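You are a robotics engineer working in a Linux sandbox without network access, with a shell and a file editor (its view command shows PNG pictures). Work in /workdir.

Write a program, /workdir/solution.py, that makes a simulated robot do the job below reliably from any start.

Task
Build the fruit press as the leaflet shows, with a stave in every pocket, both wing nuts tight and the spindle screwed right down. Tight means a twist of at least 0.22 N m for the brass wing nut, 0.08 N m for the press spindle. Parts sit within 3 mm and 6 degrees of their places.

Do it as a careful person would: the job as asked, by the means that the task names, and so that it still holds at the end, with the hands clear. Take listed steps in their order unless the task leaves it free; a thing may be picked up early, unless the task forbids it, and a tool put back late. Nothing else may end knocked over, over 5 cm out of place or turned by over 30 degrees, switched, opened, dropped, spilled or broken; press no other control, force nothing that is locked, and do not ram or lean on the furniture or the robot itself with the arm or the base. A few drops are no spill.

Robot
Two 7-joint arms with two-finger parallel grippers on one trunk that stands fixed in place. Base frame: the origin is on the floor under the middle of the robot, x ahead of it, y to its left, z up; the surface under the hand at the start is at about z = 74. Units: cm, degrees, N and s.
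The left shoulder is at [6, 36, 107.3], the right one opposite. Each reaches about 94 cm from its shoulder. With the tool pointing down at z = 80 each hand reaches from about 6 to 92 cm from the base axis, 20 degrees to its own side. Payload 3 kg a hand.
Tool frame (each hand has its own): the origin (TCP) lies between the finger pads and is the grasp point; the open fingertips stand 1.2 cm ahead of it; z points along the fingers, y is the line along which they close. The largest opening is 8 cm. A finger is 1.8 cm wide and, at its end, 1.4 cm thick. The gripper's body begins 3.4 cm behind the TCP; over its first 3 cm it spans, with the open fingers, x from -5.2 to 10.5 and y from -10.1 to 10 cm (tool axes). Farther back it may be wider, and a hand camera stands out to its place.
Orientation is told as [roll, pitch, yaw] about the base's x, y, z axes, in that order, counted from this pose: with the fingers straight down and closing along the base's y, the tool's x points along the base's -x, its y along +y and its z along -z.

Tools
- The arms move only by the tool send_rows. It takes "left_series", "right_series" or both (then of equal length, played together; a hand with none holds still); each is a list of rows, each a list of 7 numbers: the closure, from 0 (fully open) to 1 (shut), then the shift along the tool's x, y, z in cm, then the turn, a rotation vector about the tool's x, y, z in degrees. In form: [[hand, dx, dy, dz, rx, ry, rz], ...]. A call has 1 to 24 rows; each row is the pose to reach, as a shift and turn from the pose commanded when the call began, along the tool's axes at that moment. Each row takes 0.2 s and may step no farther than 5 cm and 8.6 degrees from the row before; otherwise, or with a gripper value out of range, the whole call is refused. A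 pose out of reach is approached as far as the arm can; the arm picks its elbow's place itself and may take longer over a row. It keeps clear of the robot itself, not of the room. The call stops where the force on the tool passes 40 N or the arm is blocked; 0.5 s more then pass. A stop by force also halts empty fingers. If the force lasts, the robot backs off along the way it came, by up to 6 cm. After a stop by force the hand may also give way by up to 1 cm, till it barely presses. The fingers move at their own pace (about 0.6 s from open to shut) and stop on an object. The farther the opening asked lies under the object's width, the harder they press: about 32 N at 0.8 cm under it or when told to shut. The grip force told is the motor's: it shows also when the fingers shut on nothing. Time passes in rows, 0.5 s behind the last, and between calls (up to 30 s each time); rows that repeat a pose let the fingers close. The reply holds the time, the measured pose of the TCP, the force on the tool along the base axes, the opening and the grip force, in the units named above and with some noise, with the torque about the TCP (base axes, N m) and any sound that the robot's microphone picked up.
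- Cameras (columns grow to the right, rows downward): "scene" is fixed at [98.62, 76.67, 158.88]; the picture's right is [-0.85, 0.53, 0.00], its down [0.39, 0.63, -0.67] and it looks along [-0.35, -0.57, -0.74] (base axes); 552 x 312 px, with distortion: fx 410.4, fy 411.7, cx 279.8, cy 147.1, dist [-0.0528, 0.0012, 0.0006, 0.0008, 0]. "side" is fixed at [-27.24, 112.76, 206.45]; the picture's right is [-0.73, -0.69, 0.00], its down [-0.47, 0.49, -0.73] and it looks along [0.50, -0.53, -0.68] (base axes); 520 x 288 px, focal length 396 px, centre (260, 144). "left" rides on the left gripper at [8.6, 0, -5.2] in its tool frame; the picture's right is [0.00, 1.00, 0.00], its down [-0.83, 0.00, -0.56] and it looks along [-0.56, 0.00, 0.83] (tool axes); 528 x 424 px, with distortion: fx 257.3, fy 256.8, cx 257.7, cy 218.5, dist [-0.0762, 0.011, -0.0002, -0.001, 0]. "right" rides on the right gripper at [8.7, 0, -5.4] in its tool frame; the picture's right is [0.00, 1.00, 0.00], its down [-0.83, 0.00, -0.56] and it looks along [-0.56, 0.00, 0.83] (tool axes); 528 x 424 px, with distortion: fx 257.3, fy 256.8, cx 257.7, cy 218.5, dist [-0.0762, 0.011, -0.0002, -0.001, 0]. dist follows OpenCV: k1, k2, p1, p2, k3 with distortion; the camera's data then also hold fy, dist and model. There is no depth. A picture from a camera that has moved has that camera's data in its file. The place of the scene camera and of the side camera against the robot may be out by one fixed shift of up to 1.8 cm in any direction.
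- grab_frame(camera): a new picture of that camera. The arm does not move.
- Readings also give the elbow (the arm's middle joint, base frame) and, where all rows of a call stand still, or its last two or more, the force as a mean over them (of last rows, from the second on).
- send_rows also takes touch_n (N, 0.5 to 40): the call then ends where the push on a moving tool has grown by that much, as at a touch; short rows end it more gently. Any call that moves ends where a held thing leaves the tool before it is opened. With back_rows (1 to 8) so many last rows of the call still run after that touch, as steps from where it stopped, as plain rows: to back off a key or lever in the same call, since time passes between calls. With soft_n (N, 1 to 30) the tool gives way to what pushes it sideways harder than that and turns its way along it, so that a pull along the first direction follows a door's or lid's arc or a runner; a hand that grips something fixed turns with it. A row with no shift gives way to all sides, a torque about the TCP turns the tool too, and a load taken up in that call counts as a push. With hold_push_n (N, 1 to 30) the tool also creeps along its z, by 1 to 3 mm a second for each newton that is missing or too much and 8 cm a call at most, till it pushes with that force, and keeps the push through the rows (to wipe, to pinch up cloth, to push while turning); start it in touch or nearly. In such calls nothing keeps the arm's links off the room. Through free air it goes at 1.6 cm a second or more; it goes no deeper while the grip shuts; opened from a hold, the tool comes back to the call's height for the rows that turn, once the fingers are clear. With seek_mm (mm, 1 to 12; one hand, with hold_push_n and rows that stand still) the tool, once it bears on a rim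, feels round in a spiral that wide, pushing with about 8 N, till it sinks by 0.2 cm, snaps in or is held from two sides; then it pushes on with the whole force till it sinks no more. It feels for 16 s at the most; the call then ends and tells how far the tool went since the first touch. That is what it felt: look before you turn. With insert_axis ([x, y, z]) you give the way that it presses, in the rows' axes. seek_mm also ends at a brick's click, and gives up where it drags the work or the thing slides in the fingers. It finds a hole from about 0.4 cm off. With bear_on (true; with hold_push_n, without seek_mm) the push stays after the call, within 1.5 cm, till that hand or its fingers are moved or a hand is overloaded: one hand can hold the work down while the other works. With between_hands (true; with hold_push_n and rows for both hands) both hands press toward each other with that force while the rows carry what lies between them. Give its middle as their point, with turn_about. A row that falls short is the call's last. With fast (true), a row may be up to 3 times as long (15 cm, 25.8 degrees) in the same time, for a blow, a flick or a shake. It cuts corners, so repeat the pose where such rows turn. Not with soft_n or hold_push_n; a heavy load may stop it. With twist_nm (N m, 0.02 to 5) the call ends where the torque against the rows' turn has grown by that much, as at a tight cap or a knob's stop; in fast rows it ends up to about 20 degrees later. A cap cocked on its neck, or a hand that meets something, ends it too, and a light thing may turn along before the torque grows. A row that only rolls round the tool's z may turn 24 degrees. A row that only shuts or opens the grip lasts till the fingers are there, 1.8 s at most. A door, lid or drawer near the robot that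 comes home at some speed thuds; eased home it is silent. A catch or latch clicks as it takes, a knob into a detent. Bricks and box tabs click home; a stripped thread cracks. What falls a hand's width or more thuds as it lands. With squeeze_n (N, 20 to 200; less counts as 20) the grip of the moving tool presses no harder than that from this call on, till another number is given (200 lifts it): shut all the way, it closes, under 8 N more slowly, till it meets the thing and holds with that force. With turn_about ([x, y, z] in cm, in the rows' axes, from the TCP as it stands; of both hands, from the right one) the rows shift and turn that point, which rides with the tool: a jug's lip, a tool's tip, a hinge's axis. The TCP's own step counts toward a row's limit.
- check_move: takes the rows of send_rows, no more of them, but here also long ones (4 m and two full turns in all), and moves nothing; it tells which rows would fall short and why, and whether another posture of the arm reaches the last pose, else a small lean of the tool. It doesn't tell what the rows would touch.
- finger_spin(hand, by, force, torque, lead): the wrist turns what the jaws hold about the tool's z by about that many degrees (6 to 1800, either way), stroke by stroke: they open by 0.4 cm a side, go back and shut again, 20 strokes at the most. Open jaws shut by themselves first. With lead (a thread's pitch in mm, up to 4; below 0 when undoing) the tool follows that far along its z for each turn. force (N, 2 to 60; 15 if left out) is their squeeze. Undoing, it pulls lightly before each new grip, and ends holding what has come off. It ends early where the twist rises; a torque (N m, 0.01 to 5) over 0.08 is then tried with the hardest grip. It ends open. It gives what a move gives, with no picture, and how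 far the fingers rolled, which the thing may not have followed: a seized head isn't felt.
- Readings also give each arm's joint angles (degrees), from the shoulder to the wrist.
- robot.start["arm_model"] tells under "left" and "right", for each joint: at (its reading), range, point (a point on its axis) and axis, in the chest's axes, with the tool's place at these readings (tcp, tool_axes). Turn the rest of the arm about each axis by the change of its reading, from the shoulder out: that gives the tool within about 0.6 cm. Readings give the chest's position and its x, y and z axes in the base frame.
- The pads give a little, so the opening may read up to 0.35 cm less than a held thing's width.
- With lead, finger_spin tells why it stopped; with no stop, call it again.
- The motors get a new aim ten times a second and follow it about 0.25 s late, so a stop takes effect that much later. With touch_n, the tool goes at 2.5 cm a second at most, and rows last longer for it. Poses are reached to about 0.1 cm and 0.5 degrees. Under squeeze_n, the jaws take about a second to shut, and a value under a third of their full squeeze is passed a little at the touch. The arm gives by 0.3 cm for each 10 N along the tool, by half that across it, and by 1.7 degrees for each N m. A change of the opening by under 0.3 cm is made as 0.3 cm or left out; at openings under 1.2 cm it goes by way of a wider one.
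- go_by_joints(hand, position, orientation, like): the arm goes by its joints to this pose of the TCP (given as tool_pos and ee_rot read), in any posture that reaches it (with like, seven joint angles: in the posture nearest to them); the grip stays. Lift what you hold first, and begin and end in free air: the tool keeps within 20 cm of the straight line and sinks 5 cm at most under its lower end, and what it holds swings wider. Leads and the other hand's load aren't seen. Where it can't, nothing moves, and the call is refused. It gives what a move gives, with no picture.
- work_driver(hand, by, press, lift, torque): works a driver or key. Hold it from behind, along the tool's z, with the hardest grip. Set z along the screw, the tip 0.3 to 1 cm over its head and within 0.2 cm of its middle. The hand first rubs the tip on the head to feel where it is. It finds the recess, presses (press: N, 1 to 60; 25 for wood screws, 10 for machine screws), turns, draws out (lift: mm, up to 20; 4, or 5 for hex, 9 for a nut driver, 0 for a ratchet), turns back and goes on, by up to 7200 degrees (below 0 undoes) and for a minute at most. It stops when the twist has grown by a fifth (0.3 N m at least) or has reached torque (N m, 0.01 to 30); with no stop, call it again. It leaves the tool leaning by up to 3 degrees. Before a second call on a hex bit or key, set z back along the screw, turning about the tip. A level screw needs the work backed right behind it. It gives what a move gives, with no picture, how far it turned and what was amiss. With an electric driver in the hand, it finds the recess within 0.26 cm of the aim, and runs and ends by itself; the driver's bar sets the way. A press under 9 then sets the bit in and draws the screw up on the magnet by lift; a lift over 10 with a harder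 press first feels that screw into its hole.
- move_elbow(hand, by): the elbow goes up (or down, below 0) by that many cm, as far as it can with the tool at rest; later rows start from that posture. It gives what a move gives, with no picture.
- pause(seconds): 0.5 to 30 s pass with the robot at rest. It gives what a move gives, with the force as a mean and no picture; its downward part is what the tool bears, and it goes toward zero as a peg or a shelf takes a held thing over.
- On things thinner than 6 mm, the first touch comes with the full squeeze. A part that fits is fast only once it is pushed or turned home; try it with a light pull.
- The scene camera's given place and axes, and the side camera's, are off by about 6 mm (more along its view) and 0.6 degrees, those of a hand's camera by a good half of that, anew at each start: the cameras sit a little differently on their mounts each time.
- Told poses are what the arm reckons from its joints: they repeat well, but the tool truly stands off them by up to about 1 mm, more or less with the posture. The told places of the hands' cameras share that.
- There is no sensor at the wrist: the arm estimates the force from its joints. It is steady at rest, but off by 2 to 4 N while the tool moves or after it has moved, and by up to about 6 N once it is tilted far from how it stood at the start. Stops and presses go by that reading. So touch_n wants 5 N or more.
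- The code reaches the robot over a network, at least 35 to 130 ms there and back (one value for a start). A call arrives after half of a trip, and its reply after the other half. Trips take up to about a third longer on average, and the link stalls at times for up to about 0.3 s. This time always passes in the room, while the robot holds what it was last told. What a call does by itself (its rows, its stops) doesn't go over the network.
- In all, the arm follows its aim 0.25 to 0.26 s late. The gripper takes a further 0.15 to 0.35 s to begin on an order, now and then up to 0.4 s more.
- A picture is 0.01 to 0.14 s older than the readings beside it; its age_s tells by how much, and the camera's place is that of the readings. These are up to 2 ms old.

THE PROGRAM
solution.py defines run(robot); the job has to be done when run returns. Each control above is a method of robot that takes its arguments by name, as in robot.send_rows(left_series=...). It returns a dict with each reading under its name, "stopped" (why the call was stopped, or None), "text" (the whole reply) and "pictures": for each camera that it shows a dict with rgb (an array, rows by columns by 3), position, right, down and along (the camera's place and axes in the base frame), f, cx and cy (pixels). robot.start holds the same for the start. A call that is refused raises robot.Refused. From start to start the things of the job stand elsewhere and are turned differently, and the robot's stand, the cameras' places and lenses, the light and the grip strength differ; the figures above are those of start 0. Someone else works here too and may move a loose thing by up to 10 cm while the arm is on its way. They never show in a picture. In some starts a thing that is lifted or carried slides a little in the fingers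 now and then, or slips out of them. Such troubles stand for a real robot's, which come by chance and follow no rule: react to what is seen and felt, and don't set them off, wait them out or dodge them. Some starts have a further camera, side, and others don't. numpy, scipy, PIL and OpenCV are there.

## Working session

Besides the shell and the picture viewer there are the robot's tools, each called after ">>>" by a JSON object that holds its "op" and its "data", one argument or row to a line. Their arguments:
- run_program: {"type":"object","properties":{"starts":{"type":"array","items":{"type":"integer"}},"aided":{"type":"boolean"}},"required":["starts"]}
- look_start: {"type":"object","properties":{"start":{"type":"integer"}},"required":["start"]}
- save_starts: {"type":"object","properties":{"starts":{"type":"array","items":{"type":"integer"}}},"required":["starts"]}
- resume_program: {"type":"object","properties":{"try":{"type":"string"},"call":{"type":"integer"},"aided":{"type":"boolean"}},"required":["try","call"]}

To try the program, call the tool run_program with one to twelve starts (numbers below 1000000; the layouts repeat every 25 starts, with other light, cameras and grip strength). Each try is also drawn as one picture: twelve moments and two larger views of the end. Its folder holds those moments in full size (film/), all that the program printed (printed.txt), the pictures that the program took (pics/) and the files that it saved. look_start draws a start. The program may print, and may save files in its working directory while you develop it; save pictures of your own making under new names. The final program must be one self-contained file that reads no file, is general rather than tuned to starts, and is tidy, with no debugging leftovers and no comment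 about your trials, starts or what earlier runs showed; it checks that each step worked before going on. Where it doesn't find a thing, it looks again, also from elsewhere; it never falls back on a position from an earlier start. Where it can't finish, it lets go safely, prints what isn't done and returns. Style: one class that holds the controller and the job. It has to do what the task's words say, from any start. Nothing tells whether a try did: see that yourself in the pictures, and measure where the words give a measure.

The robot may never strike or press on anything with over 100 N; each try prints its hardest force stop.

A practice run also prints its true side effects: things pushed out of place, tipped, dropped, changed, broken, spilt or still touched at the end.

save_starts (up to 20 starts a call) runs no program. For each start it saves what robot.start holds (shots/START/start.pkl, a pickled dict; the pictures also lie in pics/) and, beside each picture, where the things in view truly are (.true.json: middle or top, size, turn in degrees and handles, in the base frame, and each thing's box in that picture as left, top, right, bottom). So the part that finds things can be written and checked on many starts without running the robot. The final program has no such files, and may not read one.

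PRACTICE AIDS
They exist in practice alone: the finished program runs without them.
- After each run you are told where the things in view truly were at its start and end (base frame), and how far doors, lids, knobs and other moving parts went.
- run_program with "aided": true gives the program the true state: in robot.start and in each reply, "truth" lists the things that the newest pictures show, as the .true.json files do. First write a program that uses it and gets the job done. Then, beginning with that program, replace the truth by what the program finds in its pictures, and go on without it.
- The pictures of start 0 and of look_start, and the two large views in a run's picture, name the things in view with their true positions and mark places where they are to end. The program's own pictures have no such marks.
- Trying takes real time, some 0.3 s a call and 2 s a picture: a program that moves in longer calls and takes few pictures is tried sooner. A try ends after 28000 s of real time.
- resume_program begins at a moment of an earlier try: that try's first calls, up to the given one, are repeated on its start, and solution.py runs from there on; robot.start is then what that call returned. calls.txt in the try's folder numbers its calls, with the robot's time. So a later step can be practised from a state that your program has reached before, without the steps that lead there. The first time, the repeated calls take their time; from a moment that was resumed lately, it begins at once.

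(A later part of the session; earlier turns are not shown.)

View /workdir/tmp/a.png

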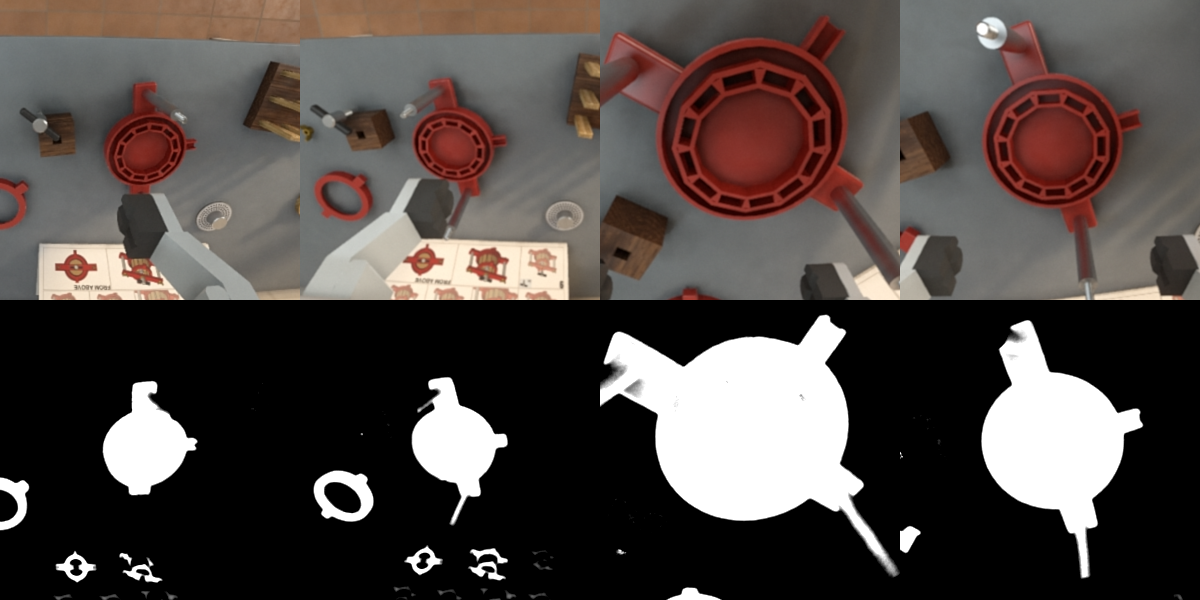

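```bash
cd /workdir && ls && wc -l src/*.py && cat mk.sh && ls runs | tail -20
```

```text
__pycache__
dev
mk.sh
pics
runs
shots
solution.py
src
start0
tmp
    96 src/1_geometry.py
   279 src/2_shapes.py
   287 src/3_vision.py
   144 src/4_room.py
   151 src/5_arms.py
   315 src/6_eyes.py
   224 src/7_handling.py
   303 src/8_job.py
    34 src/9_main.py
  1833 total
#!/bin/bash
# mk.sh [experiment]: builds solution.py; with an experiment file adds tracing
cd /workdir; if [ -z "$1" ]; then cat src/[0-9]*.py > solution.py; else cat src/[0-9]*.py dev/trace.py "$@" > solution.py; fi; python3 -m py_compile solution.py && wc -l solution.py
044_start44
044_start45
044_start46
044_start47
044_start48
044_start49
045_start50
045_start51
045_start52
045_start53
045_start54
045_start55
045_start56
045_start57
045_start58
045_start59
045_start60
045_start61
046_start61
047_start61
```

```bash
cd /workdir && cat src/8_job.py
```

```text
    # ------------------------------------------------------------ the job

    def pan_room(self, pose, terrain):
        outline = SOLIDS["pan"][SOLIDS["pan"][:, 2] == 0][::6]
        points = transform(pose, outline)
        return terrain.distance[cells(points)].min(), points[:, 0].min() - self.front

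    def workplace(self, cleared=()):
        """The easiest slide of the pan to where the left hand reaches every pocket, the right hand both posts, and the
        loose parts can still be taken; those named are to be cleared out of its way. None if there is no such slide."""
        pan, others, with_pan = self.things["pan"].pose, self.terrain("pan", *cleared), self.terrain(*cleared)

        def cost(pose):
            posts = transform(pose, [(POST, 0, 0), (-POST, 0, 0)])
            right = np.linalg.norm((posts - SHOULDERS["right"])[:, :2], axis=1).max()
            left = np.linalg.norm((pose[:3, 3] - SHOULDERS["left"])[:2]) + POCKET_RADIUS
            room, edge = self.pan_room(pose, others)
            if max(right, left) > 78.5 or edge < 0.5:
                return math.inf
            return (0.4 * max(0, right - 73) ** 2 + 0.4 * max(0, left - 73) ** 2 + 0.5 * max(0, 6 - room) ** 2 + max(0, 3 - edge) ** 2
                    + 0.25 * apart(pose, pan) + abs(wrapped(yaw_of(pose) - yaw_of(pan))) / 20 + 3 * (pose is not pan))

        goals = [pan] + [nudged(pan, np.r_[dx, dy, 0, 0, 0, turn])
                         for dx in range(-26, 5, 2) for dy in range(-16, 13, 2) for turn in range(-90, 91, 15)]
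        costs, tight = np.array([cost(goal) for goal in goals]), min(1.5, self.pan_room(pan, others)[0] - 0.2)
        holds = [(grasp.cost + awkwardness(hand, pan @ grasp.tool, grasp.opening, with_pan), hand, grasp)
                 for hand in SHOULDERS for grasp in grasps_of("pan")]
        holds = sorted((hold for hold in holds if hold[0] < math.inf), key=lambda hold: hold[0])
        loose = [name for name in SEATS if not self.things[name].carrier and name not in cleared and self.takeable(name, self.terrain("pan", name))]
        for k in np.argsort(costs)[:min(400, (costs < 40).sum())]:
            way = [between(pan, goals[k], share) for share in np.linspace(0, 1, 16)]
            if min(self.pan_room(pose, others)[0] for pose in way) < tight:
                continue
            hold = next((hold for hold in holds if all(awkwardness(hold[1], pose @ hold[2].tool, 6.0, others) < 5 for pose in way[::3])), None)
            if k and not hold:
                continue
            moved = SimpleNamespace(kind="pan", pose=goals[k])
            blocked = next((name for name in loose if not self.takeable(name, terrain_of(self.known("pan", name, *cleared) + [moved]))), None)
            if not blocked:
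                return SimpleNamespace(hold=hold if k else None, goal=goals[k], way=way, cost=costs[k])
            loose.sort(key=lambda name: name != blocked)
        return None

    def draw_pan_in(self):
        """Pulls the pan by the near side of its wall, when it is too far off for a hand to get in between its posts."""
        pan, others, with_pan, pulls = self.things["pan"].pose, self.terrain("pan"), self.terrain(), []
        for angle in range(15, 360, 30):
            goal = pan @ frame(5 * heading(angle))
            for hand in SHOULDERS:
                for yaw in (angle + 90, angle - 90):
                    grasp = SimpleNamespace(tool=tool_at(6.0 * heading(angle) + (PAN_RIM - 0.05) * UP, yaw), opening=5.0)
                    cost = awkwardness(hand, pan @ grasp.tool, grasp.opening, with_pan) + max(0.0, 3 - self.pan_room(goal, others)[0])
                    pulls.append((cost - slack(hand, goal @ grasp.tool) / 4, hand, grasp, goal))
        cost, hand, grasp, goal = min(pulls, key=lambda pull: pull[0])
        if cost == math.inf:
            raise RuntimeError("the pan can't be reached")
        self.slide_pan(hand, grasp, goal, 0.0)

    def place_pan(self):
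        """Takes the pan towards its workplace; tells whether it stood there already."""
        if not self.takeable("pan", self.terrain()):
            self.draw_pan_in()
        plan = self.workplace()
        if plan is None or plan.cost > 20:
            small = ("first nut", "second nut", "spindle")
            plan = self.workplace(small) or plan
            if plan is None:
                raise RuntimeError("there is no place for the pan that both hands reach")
            swept = [SimpleNamespace(kind="pan", pose=pose) for pose in plan.way]
            distance = terrain_of(swept).distance
            for name in small:
                if distance[cells(transform(self.things[name].pose, SOLIDS[self.things[name].kind]))].min() < 4:
                    self.calibrate("right")
                    if not self.bring_near(name, None, None, terrain_of(self.known(name) + swept)):
                        raise RuntimeError(f"the {name} is in the pan's way")
        if plan.hold:
            self.slide_pan(*plan.hold[1:], plan.goal, 8.0)
        return not plan.hold

    def slide_pan(self, hand, grasp, goal, opening):
        """Slides the pan with the fingers spread in its well or shut on its wall, taking much of its weight off the table."""
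        pan = self.things["pan"]
        self.opening[hand] = 8.0
        self.travel(hand, raised(pan.pose @ grasp.tool, 13))
        if not self.fit_pan([self.look(hand)], (0.3, 0.3, 0.7, 0.3, 0.3, 0.3)):
            self.lose("pan", "the pan is not where it was seen")
        self.opening[hand] = grasp.opening
        self.settle(hand, raised(pan.pose @ grasp.tool, 12))
        self.move(hand, raised(pan.pose @ grasp.tool, 3))
        if self.lower(hand, pan.pose @ grasp.tool, 10, 0.5) > 0.3:
            self.move(hand, raised(self.aim[hand], 12))
            self.lose("pan", "the hand met something above the pan")
        self.grip(hand, opening)
        self.move(hand, raised(self.aim[hand], 0.6), 0.3, free=False)
        steps = math.ceil(max(apart(pan.pose, goal) / 0.8, abs(wrapped(yaw_of(goal) - yaw_of(pan.pose))) / 3))
        hold = inverse(pan.pose) @ self.aim[hand]
        self.follow(hand, [between(pan.pose, goal, k / steps) @ hold for k in range(1, steps + 1)], free=False)
        self.move(hand, raised(self.aim[hand], -0.6), 0.3, free=False)
        moved = self.tool(hand) @ inverse(grasp.tool)
        self.shift("pan", upright(*moved[:2, 3], TABLE, yaw_of(moved)))
        self.grip(hand, grasp.opening)
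        self.move(hand, raised(self.aim[hand], 13))
        self.find("pan")

    def prepare_pan(self):
        """Slides the pan into reach, calibrates the cameras on it and measures the other things anew."""
        for _ in range(3):
            if self.place_pan():
                break
        for hand in SHOULDERS:
            self.calibrate(hand)
        for name in ("beam", "hoop", "rack", "plate", "drain"):
            self.measure(name, self.first_views)
        for name in ("block", "first nut", "second nut", "spindle"):
            if not self.inspect(name, 2):
                self.find(name)

    def seats(self, name):
        return [self.things["pan"].pose @ seat for seat in SEATS[name]]

    def terrain_at(self, name):
        """The table as it will be at a part's turn, with the parts before it in the press and the spindle in its block."""
        before = list(SEATS)[:list(SEATS).index(name)]
        things = self.known(name, *before) + [SimpleNamespace(kind=self.things[part].kind, pose=self.seats(part)[0]) for part in before]
        if name != "spindle" and lean_of(self.things["spindle"].pose) > 45:
            things += [SimpleNamespace(kind="spindle", pose=pose) for pose in self.block_seats(HUB_BOTTOM)[:12:2]]
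        return terrain_of(things)

    def block_seats(self, depth):
        return [self.things["block"].pose @ upright(z=BLOCK_TOP - depth, yaw=yaw) for yaw in range(0, 360, 15)]

    def lay_out(self):
        """While there is still room, moves each part that the growing press would box in, and stands the spindle up."""
        self.put_back()
        for name in 2 * ("first nut", "second nut", "spindle") + ("beam", "plate", "hoop"):
            thing, later = self.things[name], self.terrain_at(name)
            plan = self.plan(name, self.seats(name), fitting_grasps(thing.kind), terrain=later)
            if plan or thing.kind not in THREADS and self.takeable(name, later):
                continue
            if name != "spindle":
                self.bring_near(name, self.seats(name), fitting_grasps(thing.kind), later)
            elif self.takeable(name, self.terrain(name)):
                self.stand_spindle(later)

    def stand(self, name, base, goals, depth, full_depth):
        """Stands a part in a hole of the base: sets its foot in, lets it slide down the open fingers and draws them back."""
        kind, holder = self.things[name].kind, self.things[base]
        seat = inverse(holder.pose) @ self.fetch(name, goals)
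        hand = self.load.hand
        for x, y in SEARCH:
            self.present(base, seat, depth + 3)
            if self.insert(holder.pose @ seat @ upright(0.15 * x, 0.15 * y), depth, 6):
                self.load = None
                self.note(name, kind, raised(holder.pose @ seat, depth - full_depth), base)
                self.grip(hand, 5.0)
                if lean_of(self.aim[hand]) > 10:
                    self.move(hand, frame(-4.5 * heading(bearing(self.aim[hand][:3, 2]))) @ self.aim[hand], 0.4)
                return self.move(hand, raised(self.aim[hand], 6))
        raise RuntimeError(f"the {name} does not go into the {base}")

    def stand_spindle(self, later):
        """Stands the spindle in its block so that it can later be taken by its top."""
        goals = [goal for goal, rest in zip(self.block_seats(2.0), self.block_seats(HUB_BOTTOM))
                 if self.plan("spindle", self.seats("spindle"), fitting_grasps("spindle"), rest, later)]
        self.stand("spindle", "block", goals, 2.0, HUB_BOTTOM)
        if not self.inspect("spindle", 2):
            self.lose("spindle", "the spindle does not stand in its block")

    def choose_stave(self, name):
        """Gives the name to the loose stave that is easiest to have; tells whether that one can go straight into its pocket."""
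        self.put_back()
        loose = sorted((thing for thing in self.known() if thing.kind == "stave" and thing.carrier != "pan"), key=lambda thing: thing.misses)
        strays = [thing for thing in loose if not thing.carrier]
        for thing in strays:
            if self.gap_to(["pan"], transform(thing.pose, SOLIDS["stave"])) < 1:
                self.bring_near(thing.name, None, None)
        ready = next((thing for thing in loose if self.plan(thing.name, self.seats(name), fitting_grasps("stave"))), None)
        named = self.things[name]
        chosen = ready or max(strays, key=lambda thing: self.takeable(thing.name, self.terrain(thing.name)), default=named)
        named.name, chosen.name = chosen.name, name
        self.things.update({thing.name: thing for thing in (named, chosen)})
        return bool(ready)

    def ready_stave(self, name):
        """Sees to it that the stave of that name stands upright: when only fallen ones are left, one is stood in the rack."""
        held = self.load and self.load.name == name
        if self.load.grasp.fits if held else self.fitted(name) or self.choose_stave(name):
            return
        if not held and not self.things[name].lost and not self.inspect(name, 3):
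            self.lose(name, f"the {name} is not where it was seen")
        depth, others = 1.2, [thing.name for thing in self.known(name) if thing.kind == "stave"]
        goals = [raised(pose, RACK_TOP - RACK_FLOOR - depth) @ flip for base, pose in self.homes(name)
                 if base == "rack" and self.gap_to(others, pose[None, :3, 3]) > 2 for flip in STAVE_FLIPS]
        self.stand(name, "rack", goals, depth, RACK_TOP - RACK_FLOOR)
        if not self.find(name) or not self.things[name].carrier:
            raise RuntimeError(f"the {name} does not stand in the rack")

    def fit_part(self, name):
        """Fetches a part, lowers it into its seat and lets go; where it lands on a rim, it tries a little aside."""
        pan, kind = self.things["pan"], self.things[name].kind
        if kind == "stave":
            self.ready_stave(name)
        if self.fitted(name):
            return
        height, depth, force = {"drain": (5, PAN_RIM - PAN_FLOOR, 8), "stave": (14, PAN_RIM - PAN_FLOOR, 8), "hoop": (7, HOOP_LIP, 8),
                                "plate": (12, 7.0, 8), "beam": (6, POST_TIP - POST_SHOULDER, 12)}[kind]
        seat = inverse(pan.pose) @ self.fetch(name, self.seats(name), fitting_grasps(kind))
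        hand, aside = self.load.hand, (0, -8, 0) if kind == "beam" else 3 / POCKET_RADIUS * seat[:3, 3] * (1, 1, 0)
        for x, y in SEARCH:
            self.present("pan", seat, height, aside)
            if self.insert(pan.pose @ seat @ upright(0.12 * x, 0.12 * y), depth, force):
                self.let_go()
                self.note(name, kind, pan.pose @ seat, "pan")
                if not self.shown_at(name, pan.pose @ seat, [self.look(hand)])[1]:
                    self.lose(name, f"the {name} is not seen in its place")
                return
        raise RuntimeError(f"the {name} does not go in")

    def right_nut(self, name):
        """Takes a nut that lies on its side by the tips of its wings, and tips it so far that it settles on its foot."""
        goals = [raised(spot @ frame(axes=rotation((-78, 0, 0))), 0.4) for spot in self.free_spots(name, self.terrain(name))[:80]]
        goal = self.fetch(name, goals)
        self.travel(self.load.hand, goal @ inverse(self.load.hold))
        self.let_go()
        if not self.find(name) or lean_of(self.things[name].pose) > 30:
            raise RuntimeError(f"the {name} does not stand on its foot")

    def fasten(self, name):
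        thing = self.things[name]
        if name == "spindle" and (not self.load.grasp.fits if self.load else lean_of(thing.pose) > 45):
            self.stand_spindle(self.terrain(name))
        elif not self.load and not thing.lost and lean_of(thing.pose) > 30:
            self.right_nut(name)
        self.screw_down(name, self.start_thread(name))

    def start_thread(self, name):
        """Sets a threaded part on its mate and turns it under a light push till it has caught; returns the hand."""
        thing, pan, start = self.things[name], self.things["pan"], SEATS[name][0]
        seated, depth = self.fitted(name), THREADS[thing.kind].depth
        self.fetch(name, self.seats(name), fitting_grasps(thing.kind))
        hand = self.load.hand
        if seated and self.has_caught(name, thing.pose):
            return hand
        seat = start @ upright(yaw=140 - wrist_of(hand, pan.pose @ start @ inverse(self.load.hold))[1])
        for x, y in SEARCH:
            self.present("pan", seat, depth + 3.5)
            if self.insert(pan.pose @ seat @ upright(0.12 * x, 0.12 * y), depth, 6):
                self.roll(hand, 250, 15, hold_push_n=5)
                self.aim[hand] = self.tool(hand)
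                if self.has_caught(name, pan.pose @ start):
                    return hand
        raise RuntimeError(f"the thread of the {name} does not catch")

    def has_caught(self, name, place):
        """Pulls lightly at a threaded part: if it holds, it is noted at that place, and if not, it is lifted off."""
        hand, kind = self.load.hand, self.things[name].kind
        self.send(hand, [np.eye(4)] * 2)
        if self.move(hand, raised(self.aim[hand], 1.0), 0.1, free=False, touch_n=9):
            yaw, self.load = yaw_of(self.tool(hand) @ self.load.hold), None
            self.note(name, kind, upright(*place[:3, 3], yaw), "pan")
            return True
        self.move(hand, raised(self.aim[hand], THREADS[kind].depth + 1), 0.5, free=False)
        return False

    def screw_down(self, name, hand):
        """Turns a part half a turn at a time till it holds its twist; between strokes the fingers rise over its handle."""
        thing = self.things[name]
        grasp, thread = grasps_of(thing.kind)[0], THREADS[thing.kind]

        def check(sound, trouble):
            if not sound:
                self.grip(hand, 4.5)
                self.move(hand, raised(self.aim[hand], 5))
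                self.things["pan"].lost = True
                self.lose(name, trouble)

        for _ in range(30):
            stroke = 20 + (wrist_of(hand, thing.pose @ grasp.tool)[1] - STROKE_END - 20) % 180
            self.grip(hand, 4.5)
            if thread.rise:
                self.move(hand, raised(self.aim[hand], thread.rise))
            self.roll(hand, wrist_of(hand, self.aim[hand])[1] - STROKE_END - stroke)
            self.settle(hand, tool_at(transform(thing.pose, grasp.tool[:3, 3]), yaw_of(self.aim[hand])), within=0.08)
            check(abs(self.grip(hand, 0) - grasp.width + 0.1) < 0.4, f"the fingers missed the {name}")
            snug = self.roll(hand, stroke, 10, twist_nm=0.33)
            sunk = thread.pitch * (stroke + STROKE_END - wrist_of(hand, self.tool(hand))[1]) / 360
            thing.pose = upright(*thing.pose[:2, 3], max(TABLE + thread.home, thing.pose[2, 3] - sunk), yaw_of(self.tool(hand)))
            check("force on the tool" not in self.reading["text"], f"the {name} pushed the hand aside")
            for _ in range(5 * snug):
                twist = self.try_twist(hand)
                thing.pose = upright(*thing.pose[:3, 3], yaw_of(self.tool(hand)))
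                if twist > thread.twist:
                    check(thing.pose[2, 3] - TABLE - thread.home < 3 * thread.pitch, f"the {name} is tight before it is down")
                    return self.move(hand, raised(self.aim[hand], 5))
                self.grip(hand, 0)
        raise RuntimeError(f"the {name} does not get tight")

    def try_twist(self, hand):
        """Turns on a little and opens the fingers; the fall of the torque and the arm's springing back both tell the twist that was held."""
        self.roll(hand, 6, 2)
        torque, wound = self.reading[hand + "_torque"][2], self.tool(hand)
        self.grip(hand, 4.5)
        return (torque - self.reading[hand + "_torque"][2] + rotvec(inverse(wound) @ self.tool(hand))[2] / ARM_GIVE) / 2
```

```bash
cd /workdir && cat src/7_handling.py
```

```text
    # ------------------------------------------------------------ handling

    def plan(self, name, goals, grasps=None, pose=None, terrain=None):
        """The easiest way to take a thing from its pose to one of the goals, or None."""
        thing, terrain = self.things[name], terrain or self.terrain(name)
        pose = thing.pose if pose is None else pose
        picks = [(grasp.cost + awkwardness(hand, pose @ grasp.tool, grasp.opening, terrain), hand, grasp)
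                 for hand in SHOULDERS for grasp in grasps or grasps_of(thing.kind)]
        best = SimpleNamespace(cost=math.inf)
        for cost, hand, grasp in sorted(picks, key=lambda pick: pick[0]):
            if cost >= best.cost:
                break
            for goal in goals:
                total = cost + awkwardness(hand, goal @ grasp.tool, grasp.width + 0.7, terrain)
                if total < best.cost:
                    best = SimpleNamespace(cost=total, hand=hand, grasp=grasp, goal=goal)
        return best if best.cost < math.inf else None

    def takeable(self, name, terrain):
        thing = self.things[name]
        return any(awkwardness(hand, thing.pose @ grasp.tool, grasp.opening, terrain) < math.inf
                   for grasp in grasps_of(thing.kind) for hand in SHOULDERS)

    def take(self, name, plan):
        """Looks at the thing from just above its grasp, grips it and, unless it sits on its thread, lifts it."""
        thing, hand, grasp = self.things[name], plan.hand, plan.grasp
        self.opening[hand] = 8.0
        self.travel(hand, raised(thing.pose @ grasp.tool, 6.5))
        self.confirm("rack" if thing.carrier == "rack" else name, self.look(hand))
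        tool = thing.pose @ grasp.tool
        self.grip(hand, grasp.opening)
        if self.move(hand, raised(tool, 3), 1.8) or self.lower(hand, tool, 10, 0.5) > 0.3:
            self.move(hand, raised(tool, 7))
            grasp.cost, thing.misses = grasp.cost + 2, thing.misses + 1
            raise RuntimeError(f"the hand met something above the {name}")
        self.settle(hand, tool, within=0.07)
        if abs(self.grip(hand, 0) - grasp.width + 0.1) > 0.35:
            self.grip(hand, grasp.opening)
            self.move(hand, raised(tool, 7))
            thing.misses += 1
            self.lose(name, f"the fingers missed the {name}")
        hold = inverse(self.tool(hand)) @ thing.pose
        hold[1, 3] = inverse(grasp.tool)[1, 3]
        carrier, thing.carrier = thing.carrier, None
        self.load = SimpleNamespace(name=name, hand=hand, hold=hold, grasp=grasp)
        if carrier != "pan":
            self.move(hand, raised(tool, 3), 0.8)
        if not carrier:
            self.leave_edge(hand)

    def leave_edge(self, hand):
        """Carries a load from near the table's edge inward, low and round what is in the way, so that it can't fall to the floor."""
        start, terrain = self.aim[hand], self.terrain()
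        short = self.front + 11 - start[0, 3]
        for lift, aside in itertools.product((0, 2.7), sorted(range(-15, 16, 3), key=abs)) if short > 2 else ():
            lifted, corner, end = (frame(shift) @ start for shift in ((0, 0, lift), (0, aside, lift), (short, aside, lift)))
            along, inward = self.path(hand, lifted, corner, 1.0), self.path(hand, corner, end, 1.0)
            if (all(slack(hand, pose) > 0 and self.clearances(hand, pose, terrain.slim).min() > 0.3 for pose in along + inward)
                    and all(self.headroom(hand, pose, terrain) > 0.6 + lift for pose in inward)):
                self.follow(hand, [lifted] + along + inward)
                return

    def let_go(self, rise=4.0):
        """Opens the fingers a little and takes the hand straight up."""
        load, self.load = self.load, None
        self.things[load.name].pose = self.tool(load.hand) @ load.hold
        self.grip(load.hand, self.gap(load.hand) + 0.8)
        self.move(load.hand, raised(self.aim[load.hand], rise), 1.5)

    def free_spots(self, name, terrain):
        """Poses on the table with room for a thing, the handiest first."""
        thing = self.things[name]
        rest = resting(thing.kind, thing.pose)
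        points = transform(rest, SOLIDS[thing.kind])[:, :2]
        middle = (points.min(0) + points.max(0)) / 2
        radius = np.linalg.norm(points - middle, axis=1).max()
        spots = np.array([(x, y) for x in np.arange(self.front + radius + 2, 88, 4.0)
                          for y in np.arange(self.sides[0] + radius, self.sides[1] - radius, 4.0)])
        room = terrain.distance[cells(spots)] - radius
        stretch = np.hypot(spots[:, 0] - SHOULDERS["left"][0], abs(spots[:, 1]) - SHOULDERS["left"][1])
        cost = (4 * np.maximum(8 - room, 0) + 4 * np.maximum(stretch - 70, 0) + 3 * np.maximum(self.front + 12 - spots[:, 0], 0)
                + np.linalg.norm(spots - middle, axis=1))
        turns = range(0, 360 if lean_of(rest) > 30 else max(1, SYMMETRY.get(thing.kind, 360)), 45)
        return [upright(*spots[k], 0, turn) @ upright(*-middle) @ rest
                for k in np.argsort(cost) if room[k] > 1.5 and stretch[k] < 78 for turn in turns]

    def set_down(self, goal):
        """Puts the load on the table."""
        hand = self.load.hand
        self.travel(hand, raised(goal @ inverse(self.load.hold), 2.0))
        self.lower(hand, raised(goal @ inverse(self.load.hold), -0.8), 6)
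        name = self.load.name
        self.let_go()
        self.things[name].pose = goal

    def put_back(self):
        """Puts the load where it was taken from; it has to be found anew after that."""
        if self.load:
            thing = self.things[self.load.name]
            self.set_down(thing.pose)
            thing.lost = True

    def fetch(self, name, goals, grasps=None):
        """Takes a thing so that it can be brought to one of the goals, and returns that goal.

        Where no such hold can be had, it first moves the thing to a better place.
        """
        if self.load and self.load.name == name and (self.load.grasp.fits or not grasps):
            terrain, release = self.terrain(), inverse(self.load.hold)
            costs = [awkwardness(self.load.hand, goal @ release, self.load.grasp.width + 0.7, terrain) for goal in goals]
            if min(costs) < math.inf:
                return goals[np.argmin(costs)]
        self.put_back()
        if self.things[name].lost:
            raise RuntimeError(f"the {name} has to be found first")
        if not self.things[name].carrier and not self.takeable(name, self.terrain(name)):
            self.drag_clear(name)
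        plan = self.plan(name, goals, grasps)
        if plan is None and self.bring_near(name, goals, grasps):
            plan = self.plan(name, goals, grasps)
        if plan is None:
            self.lose(name, f"the {name} can't be reached")
        self.take(name, plan)
        return plan.goal

    def bring_near(self, name, goals, grasps, later=None):
        """Moves a thing to where it can be taken to a goal, with the table as it is or will be later; tells whether it could."""
        now, choices = self.terrain(name), []
        for count, spot in enumerate(self.free_spots(name, later or now)[:800] if self.takeable(name, now) else ()):
            onward = self.plan(name, goals or [spot], grasps, spot, later or now)
            plan = onward and self.plan(name, [spot], terrain=now)
            if plan:
                choices.append((plan.cost + onward.cost + count / 60, count, plan))
            if choices and count > choices[0][1] + 40:
                break
        if choices:
            plan = min(choices)[2]
            self.take(name, plan)
            self.set_down(plan.goal)
        return bool(choices)

    def presses(self, name, terrain):
        """The ways to set shut fingers on top of a thing, as pairs of hand and pose, the easiest first."""
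        thing, presses = self.things[name], []
        points = transform(thing.pose, SOLIDS[thing.kind])
        for k, z in enumerate({"stave": (STAVE / 2, 1.2, STAVE - 1.2), "spindle": (HANDLE - 1,)}.get(thing.kind, (1,))):
            spot = transform(thing.pose, UP * z)
            spot[2] = points[np.linalg.norm(points[:, :2] - spot[:2], axis=1) < 1.2, 2].max(initial=0)
            for hand, yaw, pitch in itertools.product(SHOULDERS, range(0, 360, 15), (0, 20, 35, -15)):
                tool = tool_at(spot + UP * (heading(abs(pitch)) @ (1.2, 0.9, 0)), yaw, pitch)
                presses.append((min(k, 1) + abs(pitch) / 15 + awkwardness(hand, tool, 0.0, terrain), hand, tool))
        return [press[1:] for press in sorted(presses, key=lambda press: press[0]) if press[0] < math.inf]

    def plan_drag(self, name):
        """A hand, its pose on top of a thing, and a free shift to where the thing can be taken; or None."""
        thing, terrain = self.things[name], self.terrain(name)
        points, presses = transform(thing.pose, SOLIDS[thing.kind]), self.presses(name, terrain)

        def clashes(shift):
            x, y, z = (points + shift).T
            return ((terrain.slim[cells(points + shift)] > z + 0.3) | (x < self.front + 1) | (y < self.sides[0]) | (y > self.sides[1])).sum()

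        best, choice = math.inf, None
        for length, angle in itertools.product(range(4, 26, 3), range(0, 360, 15)):
            way = np.arange(length + 1)[:, None] * heading(angle)
            if length / 3 >= best or max(map(clashes, way)) > clashes(way[0]):
                continue
            plans = [self.plan(name, [pose], pose=pose, terrain=terrain) for pose in (frame(shift) @ thing.pose for shift in way[[-3, -1]])]
            cost = length / 3 + max(plan.cost if plan else math.inf for plan in plans)
            for hand, tool in presses if cost < best else ():
                if all(awkwardness(hand, frame(shift) @ tool, 0.0, terrain) < math.inf for shift in way):
                    best, choice = cost, (hand, tool, way[-1])
                    break
        return choice

    def drag_clear(self, name):
        """Drags a thing that no grasp reaches out into the open."""
        plan = self.plan_drag(name)
        if plan is None:
            raise RuntimeError(f"the {name} is boxed in")
        hand, tool, shift = plan
        self.travel(hand, raised(tool, 1.5))
        self.grip(hand, 0)
        if self.lower(hand, raised(tool, -0.7), 6, 0.1) < 1.4:
            self.move(hand, frame(shift) @ self.aim[hand], 0.6, free=False, hold_push_n=8)
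            self.shift(name, frame((self.tool(hand) - tool)[:3, 3] * (1, 1, 0)) @ self.things[name].pose)
        self.aim[hand] = self.tool(hand)
        self.move(hand, raised(self.aim[hand], 4), 1.5)
        self.grip(hand, 8)
        if not self.inspect(name, 3):
            self.lose(name, f"the {name} did not follow the fingers")

    def present(self, base, seat, height, aside=(0, 0, 0)):
        """Brings the load above its seat in the base's frame, and measures both the load and the base from there."""
        hand, pose = self.load.hand, self.things[base].pose
        above, stands = raised(pose @ seat @ inverse(self.load.hold), height), []
        outward = heading(yaw_of(above) + 180)
        for side in (1, -1, 0):
            tool = frame(side * pose[:3, :3] @ aside) @ above
            beyond = (transform(tool, CAMERA) - pose[:3, 3]) @ outward
            stands.append(frame(outward * max(0.0, 7 - beyond) * (base == "pan")) @ tool)
        self.travel(hand, next((tool for tool in stands if slack(hand, tool) > 0.5), above))
        view = self.look(hand)
        if not self.measure_load(view):
            raise RuntimeError(f"the {self.load.name} is not seen in the fingers")
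        self.confirm(base, view)

    def insert(self, goal, depth, force):
        """Lowers the load into a close fit of that depth; tells whether it went in, and draws it back if not.

        A load that meets the rim too early hangs that much lower in the fingers than was thought.
        """
        load, tool = self.load, goal @ inverse(self.load.hold)
        self.travel(load.hand, raised(tool, depth + 2.2))
        self.settle(load.hand, raised(tool, depth + 1.0), load.hold[2, 3])
        left = self.lower(load.hand, raised(tool, -0.3), force) - 0.3
        kind = self.things[load.name].kind
        if left <= (0.3 if kind == "hoop" else min(0.8, depth / 2)):
            return True
        if kind == "stave" and 0.25 < left - depth < 1.5:
            load.hold = inverse(tool) @ raised(goal, depth - left)
        self.move(load.hand, raised(self.aim[load.hand], max(0.0, depth - left) + 1.0), 0.5, free=False)
        return False
```

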